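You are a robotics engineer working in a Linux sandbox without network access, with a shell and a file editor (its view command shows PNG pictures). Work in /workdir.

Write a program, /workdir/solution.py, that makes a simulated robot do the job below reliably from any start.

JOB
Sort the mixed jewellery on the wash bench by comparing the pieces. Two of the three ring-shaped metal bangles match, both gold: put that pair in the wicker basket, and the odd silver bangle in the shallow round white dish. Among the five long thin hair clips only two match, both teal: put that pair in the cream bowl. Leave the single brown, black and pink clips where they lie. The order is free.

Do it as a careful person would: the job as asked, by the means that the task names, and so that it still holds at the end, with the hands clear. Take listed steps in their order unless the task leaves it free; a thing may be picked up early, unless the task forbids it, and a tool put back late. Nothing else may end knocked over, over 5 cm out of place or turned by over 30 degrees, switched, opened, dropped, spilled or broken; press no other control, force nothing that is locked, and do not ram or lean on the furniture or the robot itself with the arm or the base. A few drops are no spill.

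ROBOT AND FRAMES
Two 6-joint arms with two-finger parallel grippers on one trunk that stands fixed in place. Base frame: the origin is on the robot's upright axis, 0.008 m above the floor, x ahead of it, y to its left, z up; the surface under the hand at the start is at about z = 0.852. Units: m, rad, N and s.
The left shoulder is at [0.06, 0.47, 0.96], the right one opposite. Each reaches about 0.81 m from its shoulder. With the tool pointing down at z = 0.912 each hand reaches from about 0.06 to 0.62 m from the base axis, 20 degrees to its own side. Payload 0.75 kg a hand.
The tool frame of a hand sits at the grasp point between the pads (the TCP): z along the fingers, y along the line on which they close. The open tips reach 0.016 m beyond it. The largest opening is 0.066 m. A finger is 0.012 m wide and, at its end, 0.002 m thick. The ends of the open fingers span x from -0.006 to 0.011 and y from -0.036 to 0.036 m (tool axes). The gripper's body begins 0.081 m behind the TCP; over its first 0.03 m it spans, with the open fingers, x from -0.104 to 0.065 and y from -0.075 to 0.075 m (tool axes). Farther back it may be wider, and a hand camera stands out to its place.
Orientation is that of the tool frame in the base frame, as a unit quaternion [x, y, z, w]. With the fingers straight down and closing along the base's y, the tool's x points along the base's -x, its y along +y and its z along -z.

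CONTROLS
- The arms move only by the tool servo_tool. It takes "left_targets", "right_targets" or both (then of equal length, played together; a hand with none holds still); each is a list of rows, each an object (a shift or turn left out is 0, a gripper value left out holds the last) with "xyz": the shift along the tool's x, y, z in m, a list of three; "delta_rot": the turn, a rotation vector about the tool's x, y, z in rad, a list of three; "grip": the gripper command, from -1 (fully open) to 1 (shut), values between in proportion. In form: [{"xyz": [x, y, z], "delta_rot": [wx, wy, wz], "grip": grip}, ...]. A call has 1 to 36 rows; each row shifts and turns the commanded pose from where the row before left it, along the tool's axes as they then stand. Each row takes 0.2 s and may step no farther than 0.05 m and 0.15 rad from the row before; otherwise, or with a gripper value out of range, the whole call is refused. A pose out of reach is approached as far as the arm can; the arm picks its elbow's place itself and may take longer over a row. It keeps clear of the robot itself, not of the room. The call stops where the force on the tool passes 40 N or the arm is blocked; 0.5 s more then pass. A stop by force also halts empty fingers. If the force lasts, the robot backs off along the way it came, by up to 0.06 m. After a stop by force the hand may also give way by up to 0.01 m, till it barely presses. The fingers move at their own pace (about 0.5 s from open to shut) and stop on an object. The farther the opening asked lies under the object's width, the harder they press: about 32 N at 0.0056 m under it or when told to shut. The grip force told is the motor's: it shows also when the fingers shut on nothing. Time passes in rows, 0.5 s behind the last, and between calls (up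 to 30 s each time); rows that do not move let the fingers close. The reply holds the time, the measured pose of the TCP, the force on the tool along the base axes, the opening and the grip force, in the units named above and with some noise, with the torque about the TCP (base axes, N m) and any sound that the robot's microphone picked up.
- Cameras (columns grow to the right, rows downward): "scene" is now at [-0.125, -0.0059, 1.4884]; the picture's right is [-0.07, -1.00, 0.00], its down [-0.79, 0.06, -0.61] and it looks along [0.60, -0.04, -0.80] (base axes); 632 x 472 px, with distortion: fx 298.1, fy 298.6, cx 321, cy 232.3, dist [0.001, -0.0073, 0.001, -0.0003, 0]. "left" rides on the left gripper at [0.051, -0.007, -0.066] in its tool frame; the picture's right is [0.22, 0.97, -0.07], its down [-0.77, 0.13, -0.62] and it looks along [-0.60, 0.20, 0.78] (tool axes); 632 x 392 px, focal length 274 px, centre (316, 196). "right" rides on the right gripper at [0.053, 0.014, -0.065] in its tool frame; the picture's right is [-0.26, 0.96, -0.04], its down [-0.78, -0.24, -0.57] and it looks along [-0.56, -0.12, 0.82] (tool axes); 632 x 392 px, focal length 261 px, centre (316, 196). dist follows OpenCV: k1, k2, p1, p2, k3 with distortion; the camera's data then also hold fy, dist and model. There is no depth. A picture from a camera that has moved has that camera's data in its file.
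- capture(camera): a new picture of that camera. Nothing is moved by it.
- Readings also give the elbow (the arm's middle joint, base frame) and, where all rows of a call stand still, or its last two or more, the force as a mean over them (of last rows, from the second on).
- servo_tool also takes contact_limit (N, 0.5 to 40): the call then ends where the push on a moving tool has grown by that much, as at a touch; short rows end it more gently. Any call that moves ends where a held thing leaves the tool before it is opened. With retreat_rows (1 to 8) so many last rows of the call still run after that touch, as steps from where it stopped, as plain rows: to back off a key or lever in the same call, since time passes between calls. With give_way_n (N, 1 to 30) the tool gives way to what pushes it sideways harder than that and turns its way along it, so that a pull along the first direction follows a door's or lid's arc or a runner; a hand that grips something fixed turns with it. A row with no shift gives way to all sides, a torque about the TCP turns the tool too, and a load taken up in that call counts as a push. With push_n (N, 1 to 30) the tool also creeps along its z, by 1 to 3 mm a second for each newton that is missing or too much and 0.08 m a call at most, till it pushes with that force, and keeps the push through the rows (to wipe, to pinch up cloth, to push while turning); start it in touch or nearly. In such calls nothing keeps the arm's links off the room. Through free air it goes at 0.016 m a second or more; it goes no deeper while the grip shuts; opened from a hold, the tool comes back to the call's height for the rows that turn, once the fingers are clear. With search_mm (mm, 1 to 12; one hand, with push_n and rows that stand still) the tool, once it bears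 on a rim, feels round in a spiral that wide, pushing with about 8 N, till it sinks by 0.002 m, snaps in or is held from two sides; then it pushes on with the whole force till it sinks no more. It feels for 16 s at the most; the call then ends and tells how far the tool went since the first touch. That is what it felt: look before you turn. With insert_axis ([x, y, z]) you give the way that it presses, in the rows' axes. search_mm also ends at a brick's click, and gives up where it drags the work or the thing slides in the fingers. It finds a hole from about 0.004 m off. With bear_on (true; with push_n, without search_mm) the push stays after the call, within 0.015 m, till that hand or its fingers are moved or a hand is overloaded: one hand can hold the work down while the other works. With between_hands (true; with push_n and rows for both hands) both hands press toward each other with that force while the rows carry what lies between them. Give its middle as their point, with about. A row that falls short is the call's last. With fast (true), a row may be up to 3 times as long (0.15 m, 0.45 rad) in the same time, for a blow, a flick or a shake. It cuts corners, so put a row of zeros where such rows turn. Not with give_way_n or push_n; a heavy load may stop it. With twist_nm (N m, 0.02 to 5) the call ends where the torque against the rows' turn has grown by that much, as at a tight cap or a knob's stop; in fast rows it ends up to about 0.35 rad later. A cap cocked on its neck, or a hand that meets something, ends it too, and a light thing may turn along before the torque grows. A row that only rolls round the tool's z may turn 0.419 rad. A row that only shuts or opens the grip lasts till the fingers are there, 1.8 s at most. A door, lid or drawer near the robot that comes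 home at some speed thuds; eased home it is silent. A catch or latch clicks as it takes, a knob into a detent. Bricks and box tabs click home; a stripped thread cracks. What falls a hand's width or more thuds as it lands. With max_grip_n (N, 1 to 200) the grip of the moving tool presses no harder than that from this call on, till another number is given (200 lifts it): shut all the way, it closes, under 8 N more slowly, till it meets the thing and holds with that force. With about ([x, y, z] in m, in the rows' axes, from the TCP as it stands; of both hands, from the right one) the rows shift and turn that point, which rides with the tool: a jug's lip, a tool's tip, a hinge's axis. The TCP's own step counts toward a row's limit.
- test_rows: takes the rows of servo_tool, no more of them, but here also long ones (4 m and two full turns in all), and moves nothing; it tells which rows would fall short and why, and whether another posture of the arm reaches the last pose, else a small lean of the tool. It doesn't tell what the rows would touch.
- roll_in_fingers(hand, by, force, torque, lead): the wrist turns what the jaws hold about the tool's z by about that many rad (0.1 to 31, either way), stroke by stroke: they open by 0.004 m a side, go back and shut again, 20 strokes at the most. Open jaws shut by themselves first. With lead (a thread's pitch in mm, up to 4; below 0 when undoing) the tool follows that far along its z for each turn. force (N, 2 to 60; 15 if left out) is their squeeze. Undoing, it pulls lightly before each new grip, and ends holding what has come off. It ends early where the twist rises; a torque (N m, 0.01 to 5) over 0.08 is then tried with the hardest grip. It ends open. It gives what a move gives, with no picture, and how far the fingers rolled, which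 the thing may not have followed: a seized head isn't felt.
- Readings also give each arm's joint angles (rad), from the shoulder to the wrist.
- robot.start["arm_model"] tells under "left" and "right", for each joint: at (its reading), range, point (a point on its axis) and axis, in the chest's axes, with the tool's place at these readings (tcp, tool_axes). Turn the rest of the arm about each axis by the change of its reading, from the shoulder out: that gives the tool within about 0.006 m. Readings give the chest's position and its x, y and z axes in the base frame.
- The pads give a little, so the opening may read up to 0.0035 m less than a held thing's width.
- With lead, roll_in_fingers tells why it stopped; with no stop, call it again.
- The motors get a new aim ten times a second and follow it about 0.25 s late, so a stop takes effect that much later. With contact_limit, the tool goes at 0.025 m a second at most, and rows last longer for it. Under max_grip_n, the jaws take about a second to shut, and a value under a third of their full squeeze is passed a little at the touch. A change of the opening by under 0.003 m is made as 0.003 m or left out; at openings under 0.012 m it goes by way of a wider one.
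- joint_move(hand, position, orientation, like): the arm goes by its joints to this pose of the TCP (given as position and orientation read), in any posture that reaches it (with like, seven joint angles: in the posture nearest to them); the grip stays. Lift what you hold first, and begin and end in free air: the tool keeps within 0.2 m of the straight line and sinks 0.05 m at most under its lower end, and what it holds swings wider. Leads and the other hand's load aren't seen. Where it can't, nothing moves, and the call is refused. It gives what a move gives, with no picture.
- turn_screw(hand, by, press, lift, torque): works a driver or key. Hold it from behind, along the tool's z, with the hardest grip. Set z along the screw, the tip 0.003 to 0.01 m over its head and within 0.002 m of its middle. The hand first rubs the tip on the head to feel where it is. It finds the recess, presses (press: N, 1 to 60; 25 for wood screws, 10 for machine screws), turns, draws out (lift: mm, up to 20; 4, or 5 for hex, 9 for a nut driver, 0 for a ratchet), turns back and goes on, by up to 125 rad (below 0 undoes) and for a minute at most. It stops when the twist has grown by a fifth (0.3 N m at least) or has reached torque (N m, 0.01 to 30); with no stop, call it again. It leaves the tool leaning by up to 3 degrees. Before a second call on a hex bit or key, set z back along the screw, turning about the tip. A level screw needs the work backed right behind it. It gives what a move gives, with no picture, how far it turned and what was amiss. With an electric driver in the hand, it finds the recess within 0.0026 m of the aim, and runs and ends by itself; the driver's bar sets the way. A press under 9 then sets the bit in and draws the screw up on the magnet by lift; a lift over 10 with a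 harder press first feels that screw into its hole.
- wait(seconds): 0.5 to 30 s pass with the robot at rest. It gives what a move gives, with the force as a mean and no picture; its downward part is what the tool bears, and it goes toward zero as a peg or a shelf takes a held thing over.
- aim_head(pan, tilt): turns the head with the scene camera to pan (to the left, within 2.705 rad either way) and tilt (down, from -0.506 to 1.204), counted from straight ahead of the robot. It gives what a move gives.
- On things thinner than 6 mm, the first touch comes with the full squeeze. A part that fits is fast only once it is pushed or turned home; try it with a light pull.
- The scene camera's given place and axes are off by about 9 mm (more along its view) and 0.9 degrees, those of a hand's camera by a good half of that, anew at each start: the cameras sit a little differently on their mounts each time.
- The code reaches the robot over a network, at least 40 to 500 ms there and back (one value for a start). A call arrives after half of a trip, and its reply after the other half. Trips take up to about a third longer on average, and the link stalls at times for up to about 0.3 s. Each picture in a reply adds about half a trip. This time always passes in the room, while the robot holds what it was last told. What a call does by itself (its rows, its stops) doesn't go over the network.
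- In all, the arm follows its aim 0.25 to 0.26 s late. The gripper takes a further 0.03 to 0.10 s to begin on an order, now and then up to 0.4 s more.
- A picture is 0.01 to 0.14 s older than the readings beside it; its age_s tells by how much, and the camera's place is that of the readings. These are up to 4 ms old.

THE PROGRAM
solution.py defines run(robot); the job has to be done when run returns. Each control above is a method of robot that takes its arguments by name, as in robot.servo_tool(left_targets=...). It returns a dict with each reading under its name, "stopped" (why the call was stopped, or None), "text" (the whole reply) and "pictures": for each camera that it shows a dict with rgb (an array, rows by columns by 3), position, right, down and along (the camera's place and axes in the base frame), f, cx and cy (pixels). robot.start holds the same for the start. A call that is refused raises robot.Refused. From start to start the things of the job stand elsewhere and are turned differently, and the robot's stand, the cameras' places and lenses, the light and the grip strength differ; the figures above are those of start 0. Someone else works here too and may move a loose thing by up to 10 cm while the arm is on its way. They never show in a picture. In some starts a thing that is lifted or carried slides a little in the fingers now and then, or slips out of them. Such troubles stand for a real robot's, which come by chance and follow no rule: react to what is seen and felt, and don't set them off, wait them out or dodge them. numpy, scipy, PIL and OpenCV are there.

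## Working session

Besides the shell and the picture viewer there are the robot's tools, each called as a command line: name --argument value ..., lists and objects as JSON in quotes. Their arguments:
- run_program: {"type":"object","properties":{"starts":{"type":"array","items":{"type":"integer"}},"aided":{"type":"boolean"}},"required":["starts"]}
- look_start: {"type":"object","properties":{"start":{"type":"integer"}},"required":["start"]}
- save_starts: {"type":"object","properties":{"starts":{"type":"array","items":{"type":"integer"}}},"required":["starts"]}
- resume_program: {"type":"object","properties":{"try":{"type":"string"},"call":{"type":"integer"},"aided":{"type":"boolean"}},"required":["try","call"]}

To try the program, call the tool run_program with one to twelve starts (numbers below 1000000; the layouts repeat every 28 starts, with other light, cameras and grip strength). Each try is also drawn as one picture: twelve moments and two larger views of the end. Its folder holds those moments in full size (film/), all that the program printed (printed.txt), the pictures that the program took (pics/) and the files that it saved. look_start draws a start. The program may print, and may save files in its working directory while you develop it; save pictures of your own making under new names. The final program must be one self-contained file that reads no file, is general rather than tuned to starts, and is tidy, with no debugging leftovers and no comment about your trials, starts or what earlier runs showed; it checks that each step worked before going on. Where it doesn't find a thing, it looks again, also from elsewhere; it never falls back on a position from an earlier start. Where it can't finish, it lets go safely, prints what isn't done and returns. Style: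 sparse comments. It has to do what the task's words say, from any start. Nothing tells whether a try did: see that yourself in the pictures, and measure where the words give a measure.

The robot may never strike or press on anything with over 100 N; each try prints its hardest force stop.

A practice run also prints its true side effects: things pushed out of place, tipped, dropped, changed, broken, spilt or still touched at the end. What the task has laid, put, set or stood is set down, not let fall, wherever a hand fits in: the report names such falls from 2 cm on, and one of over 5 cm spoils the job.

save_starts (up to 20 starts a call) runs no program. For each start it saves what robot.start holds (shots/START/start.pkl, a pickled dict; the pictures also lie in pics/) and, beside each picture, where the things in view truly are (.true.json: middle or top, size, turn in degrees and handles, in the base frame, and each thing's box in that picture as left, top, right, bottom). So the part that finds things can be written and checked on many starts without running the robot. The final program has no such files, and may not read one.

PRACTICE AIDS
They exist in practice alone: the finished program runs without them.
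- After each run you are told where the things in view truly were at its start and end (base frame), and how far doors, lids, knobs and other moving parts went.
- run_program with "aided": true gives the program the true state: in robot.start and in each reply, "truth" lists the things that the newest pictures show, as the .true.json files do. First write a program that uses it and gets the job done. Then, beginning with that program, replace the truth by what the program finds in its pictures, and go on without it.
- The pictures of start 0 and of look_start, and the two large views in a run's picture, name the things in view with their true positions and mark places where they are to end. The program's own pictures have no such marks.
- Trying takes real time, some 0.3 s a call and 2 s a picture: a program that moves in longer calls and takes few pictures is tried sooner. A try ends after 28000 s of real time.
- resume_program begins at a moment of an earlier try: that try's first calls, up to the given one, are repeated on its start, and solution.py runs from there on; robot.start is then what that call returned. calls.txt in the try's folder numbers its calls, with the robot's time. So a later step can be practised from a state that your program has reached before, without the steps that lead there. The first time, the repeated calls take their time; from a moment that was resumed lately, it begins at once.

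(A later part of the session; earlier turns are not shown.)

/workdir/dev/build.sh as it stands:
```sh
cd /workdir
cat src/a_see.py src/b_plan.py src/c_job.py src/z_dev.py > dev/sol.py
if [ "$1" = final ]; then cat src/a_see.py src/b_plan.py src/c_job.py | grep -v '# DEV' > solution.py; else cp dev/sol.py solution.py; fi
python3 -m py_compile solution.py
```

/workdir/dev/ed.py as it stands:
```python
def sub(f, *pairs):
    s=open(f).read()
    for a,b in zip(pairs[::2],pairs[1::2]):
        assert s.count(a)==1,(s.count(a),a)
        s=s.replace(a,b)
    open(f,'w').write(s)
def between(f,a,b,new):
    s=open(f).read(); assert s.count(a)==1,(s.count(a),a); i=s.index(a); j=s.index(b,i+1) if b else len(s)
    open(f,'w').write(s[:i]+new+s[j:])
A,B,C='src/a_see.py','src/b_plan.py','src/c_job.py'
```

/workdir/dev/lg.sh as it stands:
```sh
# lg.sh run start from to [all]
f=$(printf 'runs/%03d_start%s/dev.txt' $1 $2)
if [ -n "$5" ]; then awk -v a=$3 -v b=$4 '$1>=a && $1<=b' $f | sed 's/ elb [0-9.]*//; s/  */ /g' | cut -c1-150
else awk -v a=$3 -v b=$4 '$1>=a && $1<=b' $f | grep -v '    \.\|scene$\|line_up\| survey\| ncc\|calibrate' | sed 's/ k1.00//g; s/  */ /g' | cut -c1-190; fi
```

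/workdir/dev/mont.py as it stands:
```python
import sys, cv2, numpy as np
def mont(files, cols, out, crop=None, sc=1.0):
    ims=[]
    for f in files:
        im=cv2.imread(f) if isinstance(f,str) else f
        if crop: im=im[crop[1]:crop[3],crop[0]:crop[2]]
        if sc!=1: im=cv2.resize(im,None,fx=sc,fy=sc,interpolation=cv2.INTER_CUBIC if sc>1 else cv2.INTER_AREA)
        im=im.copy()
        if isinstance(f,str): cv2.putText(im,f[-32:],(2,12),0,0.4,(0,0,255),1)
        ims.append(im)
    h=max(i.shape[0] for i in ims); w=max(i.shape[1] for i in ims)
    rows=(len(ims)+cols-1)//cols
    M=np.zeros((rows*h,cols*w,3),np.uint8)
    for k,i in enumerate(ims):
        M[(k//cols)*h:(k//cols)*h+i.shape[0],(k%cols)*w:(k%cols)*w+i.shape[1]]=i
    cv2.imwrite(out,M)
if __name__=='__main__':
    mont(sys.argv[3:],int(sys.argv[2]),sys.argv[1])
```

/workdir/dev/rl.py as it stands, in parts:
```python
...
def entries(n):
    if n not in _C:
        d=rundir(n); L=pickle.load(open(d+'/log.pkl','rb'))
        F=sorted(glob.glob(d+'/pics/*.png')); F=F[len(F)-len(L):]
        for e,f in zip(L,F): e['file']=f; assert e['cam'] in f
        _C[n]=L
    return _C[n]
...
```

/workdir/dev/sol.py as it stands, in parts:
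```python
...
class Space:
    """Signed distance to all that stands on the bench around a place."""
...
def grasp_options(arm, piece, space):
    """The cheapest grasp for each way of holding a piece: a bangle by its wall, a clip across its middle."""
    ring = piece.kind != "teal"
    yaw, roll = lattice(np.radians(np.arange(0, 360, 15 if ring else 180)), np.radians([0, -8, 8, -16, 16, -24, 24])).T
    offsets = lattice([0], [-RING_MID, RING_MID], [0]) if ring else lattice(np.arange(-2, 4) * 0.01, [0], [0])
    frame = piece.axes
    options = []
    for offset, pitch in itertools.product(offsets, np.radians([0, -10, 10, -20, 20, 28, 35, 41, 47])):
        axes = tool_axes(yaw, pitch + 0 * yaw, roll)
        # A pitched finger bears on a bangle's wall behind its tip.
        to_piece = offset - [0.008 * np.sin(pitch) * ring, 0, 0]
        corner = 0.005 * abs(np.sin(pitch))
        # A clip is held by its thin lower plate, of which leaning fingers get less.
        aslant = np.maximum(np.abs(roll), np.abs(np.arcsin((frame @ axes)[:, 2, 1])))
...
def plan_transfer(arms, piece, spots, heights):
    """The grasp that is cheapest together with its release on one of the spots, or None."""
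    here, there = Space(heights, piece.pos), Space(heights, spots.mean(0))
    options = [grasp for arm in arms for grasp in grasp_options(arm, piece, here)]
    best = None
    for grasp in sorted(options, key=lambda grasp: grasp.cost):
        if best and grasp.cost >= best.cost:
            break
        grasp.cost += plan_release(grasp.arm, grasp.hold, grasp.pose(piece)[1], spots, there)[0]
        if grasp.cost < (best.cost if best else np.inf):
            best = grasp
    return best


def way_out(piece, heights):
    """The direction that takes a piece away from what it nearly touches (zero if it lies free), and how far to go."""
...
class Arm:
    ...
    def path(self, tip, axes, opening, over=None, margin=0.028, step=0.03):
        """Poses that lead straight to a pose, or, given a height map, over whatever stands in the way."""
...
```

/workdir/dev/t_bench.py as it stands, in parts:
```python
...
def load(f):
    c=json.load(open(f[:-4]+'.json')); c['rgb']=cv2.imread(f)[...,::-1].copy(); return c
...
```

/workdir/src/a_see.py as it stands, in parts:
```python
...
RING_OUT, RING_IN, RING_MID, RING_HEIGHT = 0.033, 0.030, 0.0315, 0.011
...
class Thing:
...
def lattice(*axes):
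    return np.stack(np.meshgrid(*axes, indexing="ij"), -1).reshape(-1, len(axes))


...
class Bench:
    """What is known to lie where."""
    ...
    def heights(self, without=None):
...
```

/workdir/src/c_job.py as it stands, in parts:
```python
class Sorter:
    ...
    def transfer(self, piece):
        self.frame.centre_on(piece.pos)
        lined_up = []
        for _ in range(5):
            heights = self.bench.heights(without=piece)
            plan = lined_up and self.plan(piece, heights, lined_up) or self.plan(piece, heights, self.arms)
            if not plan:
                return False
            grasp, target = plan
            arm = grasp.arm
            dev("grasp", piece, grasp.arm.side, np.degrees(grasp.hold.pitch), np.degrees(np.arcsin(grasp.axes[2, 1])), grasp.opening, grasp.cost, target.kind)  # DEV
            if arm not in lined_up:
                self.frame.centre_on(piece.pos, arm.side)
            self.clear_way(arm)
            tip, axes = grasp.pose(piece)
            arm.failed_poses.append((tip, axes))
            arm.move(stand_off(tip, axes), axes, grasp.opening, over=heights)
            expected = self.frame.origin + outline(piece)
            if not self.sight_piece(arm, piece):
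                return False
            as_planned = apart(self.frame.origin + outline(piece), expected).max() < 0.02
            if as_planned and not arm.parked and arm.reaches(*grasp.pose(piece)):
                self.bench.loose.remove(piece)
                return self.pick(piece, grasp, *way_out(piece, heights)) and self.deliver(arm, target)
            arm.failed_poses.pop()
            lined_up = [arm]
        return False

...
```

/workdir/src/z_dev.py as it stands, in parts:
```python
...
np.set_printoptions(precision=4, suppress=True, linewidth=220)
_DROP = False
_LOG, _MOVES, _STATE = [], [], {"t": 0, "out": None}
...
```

```bash
cd /workdir && sh dev/lg.sh 36 129 405 530 | cut -c1-170 | head -50; sh dev/lg.sh 36 129 413 445 a | grep ' \. '
```

```text
 407.0 pic 8 right {clip 0.428,-0.144,0.006 y170 t19} {bowl 0.433,-0.144,0.001 y80 t0}
 407.0 rim [0.014 0.018 0.0085] 0.6572
 407.0 inspect [ 0.4167 -0.15 0. ] 1
 410.3 pic 9 right {clip 0.478,-0.181,0.001 y30 t90} {clip 0.428,-0.144,0.006 y170 t19} {bowl 0.433,-0.144,0.001 y80 t0}
 410.3 rim [0.016 0.0155 0.01 ] 0.593
 410.3 inspect [ 0.5372 -0.15 0. ] <teal 0.455,-0.183,0.000 y26 s0.44 t-0.03> 1
 410.3 grasp <teal 0.455,-0.183,0.000 y26 s0.44 t-0.03> right 0 8 0.032 7.576 bowl
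 416.7 pic 10 right {clip 0.478,-0.181,0.001 y30 t90} {clip 0.428,-0.144,0.006 y170 t19} {bowl 0.433,-0.144,0.001 y80 t0}
 416.7 rim [0.014 0.0115 0.007 ] 0.4942
 428.1 touch [0.0014 0.0011 0.0047]
 443.6 shut 0.0157
 451.0 release 2.673 [0.011 0. 0.036] [0. 0.]
 457.0 pic 13 right {clip 0.432,-0.164,0.056 y1 t95} {clip 0.405,-0.112,0.051 y140 t19} {clip 0.313,-0.140,0.001 y86 t0} {bowl 0.409,-0.112,0.004 y49 t27}
 457.0 rim [-0.046 -0.005 -0.004] 0.111
 463.5 set True [ 0.0003 0.0006 -0.0005] 0.0137
 468.1 pic 14 right {clip 0.440,-0.180,0.001 y34 t0} {clip 0.408,-0.105,0.006 y143 t18} {clip 0.313,-0.140,0.001 y86 t0} {bowl 0.412,-0.108,0.001 y53 t0}
 468.1 cover 1.199
 475.1 pic 16 right {clip 0.440,-0.180,0.001 y34 t0} {clip 0.408,-0.105,0.006 y143 t18} {clip 0.313,-0.140,0.001 y86 t0} {bowl 0.412,-0.108,0.001 y53 t0}
 475.1 rim [0.0115 0.0175 0.008 ] 0.7083
 475.1 inspect [ 0.3981 -0.114 0. ] <teal 0.424,-0.184,0.000 y34 s0.72 t0.02> 1
 475.1 grasp <teal 0.436,-0.190,0.000 y26 s0.45 t-0.01> right 20 8 0.023 7.108 bowl
 480.5 pic 17 right {clip 0.440,-0.180,0.001 y34 t0}
 480.5 spot <teal 0.442,-0.173,0.000 y32 s0.58 t0.02> <teal 0.443,-0.055,0.000 y112 s0.38 t-0.03>
 480.5 grasp <teal 0.436,-0.190,0.000 y32 s0.45 t-0.01> right 20 8 0.023 6.543 bowl
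 483.4 pic 19 right {clip 0.434,-0.197,0.001 y34 t0}
 483.4 spot <teal 0.437,-0.189,0.000 y32 s0.79 t0.02> <teal 0.413,-0.055,0.000 y111 s0.52 t-0.01> <teal 0.436,-0.080,0.000 y114 s0.38 t-0.04>
 487.0 pic 20 right {clip 0.434,-0.197,0.001 y34 t0} {clip 0.403,-0.118,0.006 y147 t18} {bowl 0.407,-0.120,0.001 y57 t0}
 487.0 spot <teal 0.438,-0.196,0.000 y31 s0.74 t0.03>
 489.0 pic 21 right {clip 0.432,-0.191,0.001 y34 t0} {clip 0.401,-0.112,0.006 y147 t18} {bowl 0.405,-0.114,0.001 y57 t0}
 489.0 spot <teal 0.436,-0.189,0.000 y31 s0.76 t0.02>
 497.0 touch [ 0.0006 -0.0004 0.0044]
 506.3 shut 0.0103
 507.6 release 2.464 [-0.0055 -0.0095 0.032 ] [-20. 0.]
 510.2 pic 24 right {clip 0.392,-0.130,0.057 y61 t4} {clip 0.401,-0.112,0.002 y147 t18} {clip 0.305,-0.151,-0.003 y86 t0} {bowl 0.405,-0.114,-0.003 y57 t0}
 510.2 rim [ 0.007 0.0025 -0.0035] 0.5856
 519.8 set True [0.0054 0.0041 0.0046] 0.0103
 524.4 pic 26 right {clip 0.407,-0.122,0.021 y43 t15} {clip 0.397,-0.115,0.003 y146 t18} {clip 0.302,-0.153,-0.002 y86 t0} {bowl 0.402,-0.117,-0.002 y56 t0}
 524.4 cover 2.363
 416.7 . r 18 [ 0.4216 -0.2132 0.9405] lag [ -0.1 -1.3 -13.3] F [17.4, 10.2, 2.6] 0.0326 
 418.6 . r 4 [ 0.4459 -0.1881 0.8895] lag [-6.2 -4.7 -1. ] F [-15.2, -9.9, -1.2] 0.0326 
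 419.5 . r 1 [ 0.4542 -0.1825 0.8892] lag [-4.4 -4.1 -1.3] F [-17.7, -11.0, -2.7] 0.0326 
 420.4 . r 1 [ 0.454 -0.1824 0.8893] lag [-2.6 -3.4 -4.2] F [-3.4, -3.4, -0.6] 0.0326 
 421.2 . r 1 [ 0.453 -0.1823 0.8894] lag [-1.8 -2.5 -6.9] F [1.3, -0.4, -1.3] 0.0326 
 422.1 . r 1 [ 0.453 -0.1823 0.8894] lag [-1.8 -2.5 -6.9] F [1.9, -0.2, -0.9] 0.0326 
 422.9 . r 1 [ 0.4535 -0.1819 0.8871] lag [-1.4 -2.1 -1.2] F [7.1, 3.8, 4.4] 0.0326 
 423.8 . r 1 [ 0.4531 -0.1818 0.882 ] lag [-1.9 -2.1 1.8] F [4.5, 2.8, 5.4] 0.0326 
 424.6 . r 1 [ 0.4532 -0.1823 0.8757] lag [-1.3 -1.8 3.5] F [4.9, 2.9, 6.6] 0.0326 
 425.5 . r 1 [ 0.4533 -0.182 0.8672] lag [-1.2 -1.5 3. ] F [3.2, 2.4, 6.6] 0.0326 
 426.4 . r 1 [ 0.4536 -0.1819 0.867 ] lag [-0.3 -0.7 5.3] F [12.0, 6.5, 13.3] 0.0324 
 427.2 . r 1 [ 0.4537 -0.1819 0.8669] lag [-0.3 -0.8 7.7] F [10.2, 6.3, 16.2] 0.0324 
 428.1 . r 1 [ 0.4536 -0.182 0.8672] lag [-0.1 -0.1 -3.7] F [9.8, 6.3, 2.8] 0.0328 
 429.9 . r 2 [ 0.4508 -0.1809 0.8674] lag [-2.8 1.1 -3.5] F [14.3, 11.4, 6.8] 0.0196 
 430.8 . r 1 [ 0.451 -0.181 0.8673] lag [-2.7 1. -1.1] F [13.2, 10.7, 9.8] 0.0196 
 431.7 . r 1 [ 0.451 -0.181 0.8673] lag [-2.7 1. 1.4] F [3.6, 3.0, 7.1] 0.0196 
 432.5 . r 1 [ 0.4511 -0.181 0.8673] lag [-2.6 1. 3.9] F [5.0, 3.8, 10.1] 0.0196 
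 433.4 . r 1 [ 0.4512 -0.1809 0.8672] lag [-2.5 1.1 6.3] F [6.7, 3.9, 12.9] 0.0196 
 434.3 . r 1 [ 0.4516 -0.1809 0.8671] lag [-2.1 1.1 8.7] F [8.0, 5.3, 18.0] 0.0196 
 435.1 . r 1 [ 0.452 -0.1807 0.867 ] lag [-1.8 1.2 11.1] F [5.1, 4.2, 19.7] 0.0196 
 436.0 . r 1 [ 0.4528 -0.1804 0.8673] lag [-1.1 1.5 13.9] F [5.7, 3.7, 21.1] 0.0196 
 436.9 . r 1 [ 0.453 -0.1803 0.8673] lag [-0.9 1.6 16.4] F [4.8, 4.1, 24.4] 0.0196 
 437.7 . r 1 [ 0.453 -0.1803 0.8676] lag [-0.1 0. 2.3] F [8.4, 4.2, 10.7] 0.0196 
 443.6 . r 2 [ 0.4531 -0.1798 0.8677] lag [0. 0.4 2.4] F [11.8, 8.3, 11.3] 0.0157 
 444.4 . r 1 [ 0.4522 -0.1802 0.8676] lag [-0.9 -0.4 -5.1] F [-1.0, -0.9, 0.7] 0.0157 
```

```bash
cd /workdir && sh dev/lg.sh 36 129 444 458 a | grep ' \. '; python3 - <<'E'
import pickle,numpy as np
M=pickle.load(open('/workdir/runs/036_start129/moves.pkl','rb'))
import sys,os; os.chdir('/workdir'); sys.path[:0]=['dev']
from rl import *
L=entries('36:129')
for k in (10,11,12,13):
    print(k,L[k]['t'],[(t['name'][-4:],t['centre'],t['yaw'],t['tilt']) for t in L[k]['truth'] if t['name'] in('salts bowl','hair clip') and 'centre' in t and abs(t['centre'][1]+.16)<.09 and t['centre'][0]>.35])
b=Bench(); b.vessels={k:Thing(**v) for k,v in L[10]['vessels'].items()}
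print(way_out(Thing('teal',np.array([.455,-.183,0]),np.radians(26)),b.heights()))
E
```

```text
 444.4 . r 1 [ 0.4522 -0.1802 0.8676] lag [-0.9 -0.4 -5.1] F [-1.0, -0.9, 0.7] 0.0157 
 446.1 . r 5 [ 0.4526 -0.1932 0.8707] lag [-6.5 1.6 -6. ] F [-11.5, -4.4, -2.5] 0.0151 
 447.4 . r 3 [ 0.4527 -0.1965 0.8881] lag [ -6. -1.4 -20.7] F [-3.2, -2.0, -9.7] 0.0139 
 451.0 . r 12 [ 0.2502 -0.4493 1.0694] lag [ 0.2 0.7 -0.6] F [10.2, 3.0, 5.0] 0.0137 
 457.0 . r 19 [ 0.4048 -0.155 0.9198] lag [-2.8 -4.8 -4.2] F [-14.8, -14.1, -5.8] 0.0137 
10 416.7 [('clip', [0.478, -0.181, 0.867], 30.0, 90), ('clip', [0.428, -0.144, 0.881], 170.0, 19), ('bowl', [0.433, -0.144, 0.885], 80.0, 0)]
11 447.4 [('clip', [0.478, -0.195, 0.887], 27.0, 86), ('clip', [0.43, -0.161, 0.889], 167.0, 18), ('bowl', [0.434, -0.159, 0.895], 79.0, 18)]
12 451.0 []
13 457.0 [('clip', [0.432, -0.164, 0.923], 1.0, 95), ('clip', [0.405, -0.112, 0.915], 140.0, 19), ('bowl', [0.409, -0.112, 0.921], 49.0, 27)]
(array([ 0.3827, -0.9239,  0.    ]), np.float64(0.03))
```

```bash
cd /workdir && python3 - <<'E'
import sys
sys.path.insert(0,'dev')
from ed import *
sub(B,'''    offsets = lattice([0], [-RING_MID, RING_MID], [0]) if ring else lattice(np.arange(-2, 4) * 0.01, [0], [0])
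''','''    along = [-0.036, -0.02, -0.01, 0, 0.01, 0.02, 0.03, 0.036]
    offsets = lattice([0], [-RING_MID, RING_MID], [0]) if ring else lattice(along, [0], [0])
''','''    here, there = Space(heights, piece.pos), Space(heights, spots.mean(0))
''','''    # Beside a clip, vessels count as solid, so that no finger comes down inside one.
    filled = 0.05 * ndimage.binary_fill_holes(heights > 0.035) * (piece.kind == "teal" and not piece.pos[2])
    here, there = Space(np.maximum(heights, filled * (heights <= 0.035)), piece.pos), Space(heights, spots.mean(0))
''')
sub(B,'''    filled = 0.05 * ndimage.binary_fill_holes(heights > 0.035) * (piece.kind == "teal" and not piece.pos[2])
    here, there = Space(np.maximum(heights, filled * (heights <= 0.035)), piece.pos), Space(heights, spots.mean(0))
''','''    filled = 0.04 * ndimage.binary_fill_holes(heights > 0.035) * (piece.kind == "teal" and not piece.pos[2])
    here, there = Space(np.maximum(heights, filled), piece.pos), Space(heights, spots.mean(0))
''')
sub(C,'grasp.opening, grasp.cost, target.kind)','grasp.opening, grasp.cost, target.kind, grasp.tip)')
E
sh dev/build.sh; grep -n "bench" dev/brief.py
```

```text
12:        if k=='grasp': out+='\n%d %s %s %s p%s r%s c%s%s'%(float(w[0]),w[2][1:],w[3][:-6],w[-6][0],w[-5],w[-4],w[-2][:4],' BENCH'*(w[-1]=='bench'))
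```

resume_program --try "034_start129" --call 312 --aided true

```text
start 129: the program ran to its end; ended at 477 s after 77 calls; force stops 0; side effects: none; picture: runs/037_start129/film.png
truly, at the start (base frame, m): bangle middle [0.491, 0.281, 0.867], turned -89.0 degrees; guest basket top [0.395, 0.122, 0.867], turned 175.0 degrees; bangle middle [0.353, 0.285, 0.867], turned -68.0 degrees; hair clip middle [0.535, -0.23, 0.863], turned 19.0 degrees; salts bowl top [0.433, -0.144, 0.866], turned 80.0 degrees; hair clip middle [0.357, -0.359, 0.863], turned 113.0 degrees; bangle middle [0.553, -0.115, 0.867], turned -26.0 degrees; spare soap dish top [0.603, 0.049, 0.866], turned -74.0 degrees; hair clip middle [0.481, -0.328, 0.863], turned -154.0 degrees; hair clip middle [0.313, -0.14, 0.863], turned 86.0 degrees; guest basket middle [0.395, 0.122, 0.887], turned 175.0 degrees; hair clip jaw middle [0.313, -0.143, 0.87], turned to -0.0 degrees (shut 0.0, open 19.0); salts bowl middle [0.433, -0.144, 0.885], turned 80.0 degrees; hair clip jaw middle [0.358, -0.362, 0.87], turned to -0.0 degrees (shut 0.0, open 19.0); hair clip jaw middle [0.483, -0.327, 0.87], turned to -0.0 degrees (shut 0.0, open 19.0); hair clip jaw middle [0.532, -0.231, 0.87], turned to -0.0 degrees (shut 0.0, open 19.0)
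truly, at the end (base frame, m): bangle middle [0.435, 0.129, 0.873], turned -63.0 degrees; guest basket top [0.396, 0.122, 0.867], turned 175.0 degrees; bangle middle [0.353, 0.111, 0.873], turned -81.0 degrees; hair clip middle [0.412, -0.134, 0.894], turned -73.0 degrees; salts bowl top [0.411, -0.134, 0.866], turned 85.0 degrees; bangle middle [0.602, 0.05, 0.872], turned 52.0 degrees; spare soap dish top [0.603, 0.049, 0.866], turned -74.0 degrees; hair clip middle [0.481, -0.328, 0.863], turned -154.0 degrees; hair clip middle [0.313, -0.14, 0.863], turned 86.0 degrees; hair clip jaw middle [0.456, 0.411, 0.87], turned to -0.0 degrees (shut 0.0, open 19.0); hair clip jaw middle [0.483, -0.327, 0.87], turned to -0.0 degrees (shut 0.0, open 19.0); hand lotion pump middle [0.633, -0.476, 1.028], slid to -0.0 (shut 0.0, open 0.013); hair clip jaw middle [0.313, -0.143, 0.87], turned to -0.0 degrees (shut 0.0, open 19.0); wooden spatula middle [0.576, 0.403, 0.863], turned -87.0 degrees; pot lid middle [0.58, -0.317, 0.9], turned -91.0 degrees; monday lid middle [0.571, -0.606, 0.879], turned to -0.0 degrees (shut 0.0, open 120.0)
truly, parts that move: hair clip jaw turns from 0 (shut) to 19 (open) degrees: -0 at the start, -0 to -0 on the way, -0 at the end; hair clip jaw turns from 0 (shut) to 19 (open) degrees: -0 at the start, -0 to -0 on the way, -0 at the end; hair clip jaw turns from 0 (shut) to 19 (open) degrees: -0 at the start, -0 to -0 on the way, -0 at the end; hair clip jaw turns from 0 (shut) to 19 (open) degrees: -0 at the start, -0 to -0 on the way, -0 at the end; hair clip jaw turns from 0 (shut) to 19 (open) degrees: -0 at the start, -0 to -0 on the way, -0 at the end; hand lotion pump slides from 0 (shut) to 13 (open) mm: -0 at the start, -0 to -0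 on the way, -0 at the end; monday lid turns from 0 (shut) to 120 (open) degrees: -0 at the start, -0 to -0 on the way, -0 at the end; soap blanks drawer slides from 0 (shut) to 328 (open) mm: 0 at the start, 0 to 0 on the way, 0 at the end
All five pieces are sorted.
```

```bash
cd /workdir && sh dev/lg.sh 37 129 405 530 | cut -c1-170 | head -40; python3 - <<'E'
import sys,os; sys.path[:0]=['dev']
from rl import *
L=entries('37:129')
for k in range(9,len(L)):
    print(k,L[k]['t'],[(t['name'][-4:],t['centre'],t['yaw'],t['tilt']) for t in L[k]['truth'] if t['name'] in('salts bowl','hair clip') and 'centre' in t and abs(t['centre'][1]+.16)<.09 and t['centre'][0]>.35])
E
python3 - <<'E'
import sys
sys.path.insert(0,'dev')
from ed import *
sub(C,'grasp.opening, grasp.cost, target.kind, grasp.tip)','grasp.opening, grasp.cost, target.kind)')
E
```

```text
 408.2 pic 9 right {clip 0.478,-0.181,0.001 y30 t90} {clip 0.428,-0.144,0.006 y170 t19} {bowl 0.433,-0.144,0.001 y80 t0}
 408.2 rim [0.0155 0.0155 0.0095] 0.5997
 408.2 inspect [ 0.5372 -0.15 0. ] <teal 0.642,-0.193,0.000 y85 s0.47 t-0.36> <teal 0.456,-0.183,0.000 y25 s0.45 t-0.03> 1
 408.2 grasp <teal 0.456,-0.183,0.000 y25 s0.45 t-0.03> right -10 8 0.023 15.38 bowl [0.036 0.0005 0.0027]
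 426.6 pic 10 right {clip 0.478,-0.181,0.001 y30 t90} {clip 0.428,-0.144,0.006 y170 t19} {bowl 0.433,-0.144,0.001 y80 t0}
 426.6 rim [0.0125 0.0105 0.011 ] 0.6401
 434.6 touch [-0.0009 0.0005 0.0022]
 444.9 shut 0.0059
 453.2 release 2.64 [-0.0055 0.0095 0.032 ] [9.9017 8. ]
 459.3 pic 15 right {clip 0.387,-0.148,0.049 y-54 t84} {clip 0.409,-0.138,0.007 y177 t17} {clip 0.313,-0.140,0.001 y86 t0} {bowl 0.414,-0.136,0.001 y87 t1}
 459.3 rim [0.014 0.009 0.0065] 0.4631
 461.2 pic 17 right {clip 0.390,-0.144,0.053 y-54 t83} {clip 0.400,-0.143,0.003 y176 t18} {clip 0.304,-0.145,-0.002 y86 t0} {bowl 0.405,-0.142,-0.002 y86 t0}
 461.2 rim [0.0045 0.0055 0.003 ] 0.5917
 469.3 set True [ 0.0014 0.0001 -0.0003] 0.0059
 473.7 pic 19 right {clip 0.401,-0.141,0.019 y-73 t103} {clip 0.395,-0.142,0.001 y175 t18} {clip 0.302,-0.147,-0.004 y86 t0} {bowl 0.400,-0.141,-0.004 y85 t0}
 473.7 cover 1.854
9 408.2 [('clip', [0.478, -0.181, 0.867], 30.0, 90), ('clip', [0.428, -0.144, 0.881], 170.0, 19), ('bowl', [0.433, -0.144, 0.885], 80.0, 0)]
10 426.6 [('clip', [0.478, -0.181, 0.867], 30.0, 90), ('clip', [0.428, -0.144, 0.881], 170.0, 19), ('bowl', [0.433, -0.144, 0.885], 80.0, 0)]
11 449.4 [('clip', [0.485, -0.211, 0.894], 31.0, 87), ('clip', [0.41, -0.137, 0.88], 177.0, 18), ('bowl', [0.415, -0.136, 0.885], 88.0, 0)]
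12 453.2 [('clip', [0.41, -0.137, 0.88], 177.0, 18)]
13 453.2 [('clip', [0.41, -0.137, 0.88], 177.0, 18)]
14 459.3 [('clip', [0.387, -0.148, 0.918], -54.0, 84), ('clip', [0.409, -0.137, 0.88], 177.0, 17), ('bowl', [0.414, -0.136, 0.886], 87.0, 1)]
15 459.3 [('clip', [0.387, -0.148, 0.918], -54.0, 84), ('clip', [0.409, -0.138, 0.88], 177.0, 17), ('bowl', [0.414, -0.136, 0.886], 87.0, 1)]
16 461.2 [('clip', [0.399, -0.139, 0.925], -54.0, 83), ('clip', [0.409, -0.138, 0.88], 176.0, 18), ('bowl', [0.414, -0.137, 0.885], 86.0, 0)]
17 461.2 [('clip', [0.399, -0.139, 0.925], -54.0, 83), ('clip', [0.409, -0.138, 0.88], 176.0, 18), ('bowl', [0.414, -0.137, 0.885], 86.0, 0)]
18 463.7 [('clip', [0.404, -0.135, 0.922], -54.0, 84), ('clip', [0.409, -0.138, 0.88], 176.0, 18), ('bowl', [0.414, -0.137, 0.885], 86.0, 0)]
19 473.7 [('clip', [0.412, -0.134, 0.894], -73.0, 103), ('clip', [0.406, -0.135, 0.88], 175.0, 18), ('bowl', [0.411, -0.134, 0.885], 85.0, 0)]
20 476.4 [('clip', [0.412, -0.134, 0.894], -73.0, 103), ('clip', [0.406, -0.135, 0.88], 175.0, 18)]
```

```bash
cd /workdir && cp -r src src_v19 && sed -i 's/^_DROP = False/_DROP = True/' src/z_dev.py && sh dev/build.sh
```

```text
(no output)
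```

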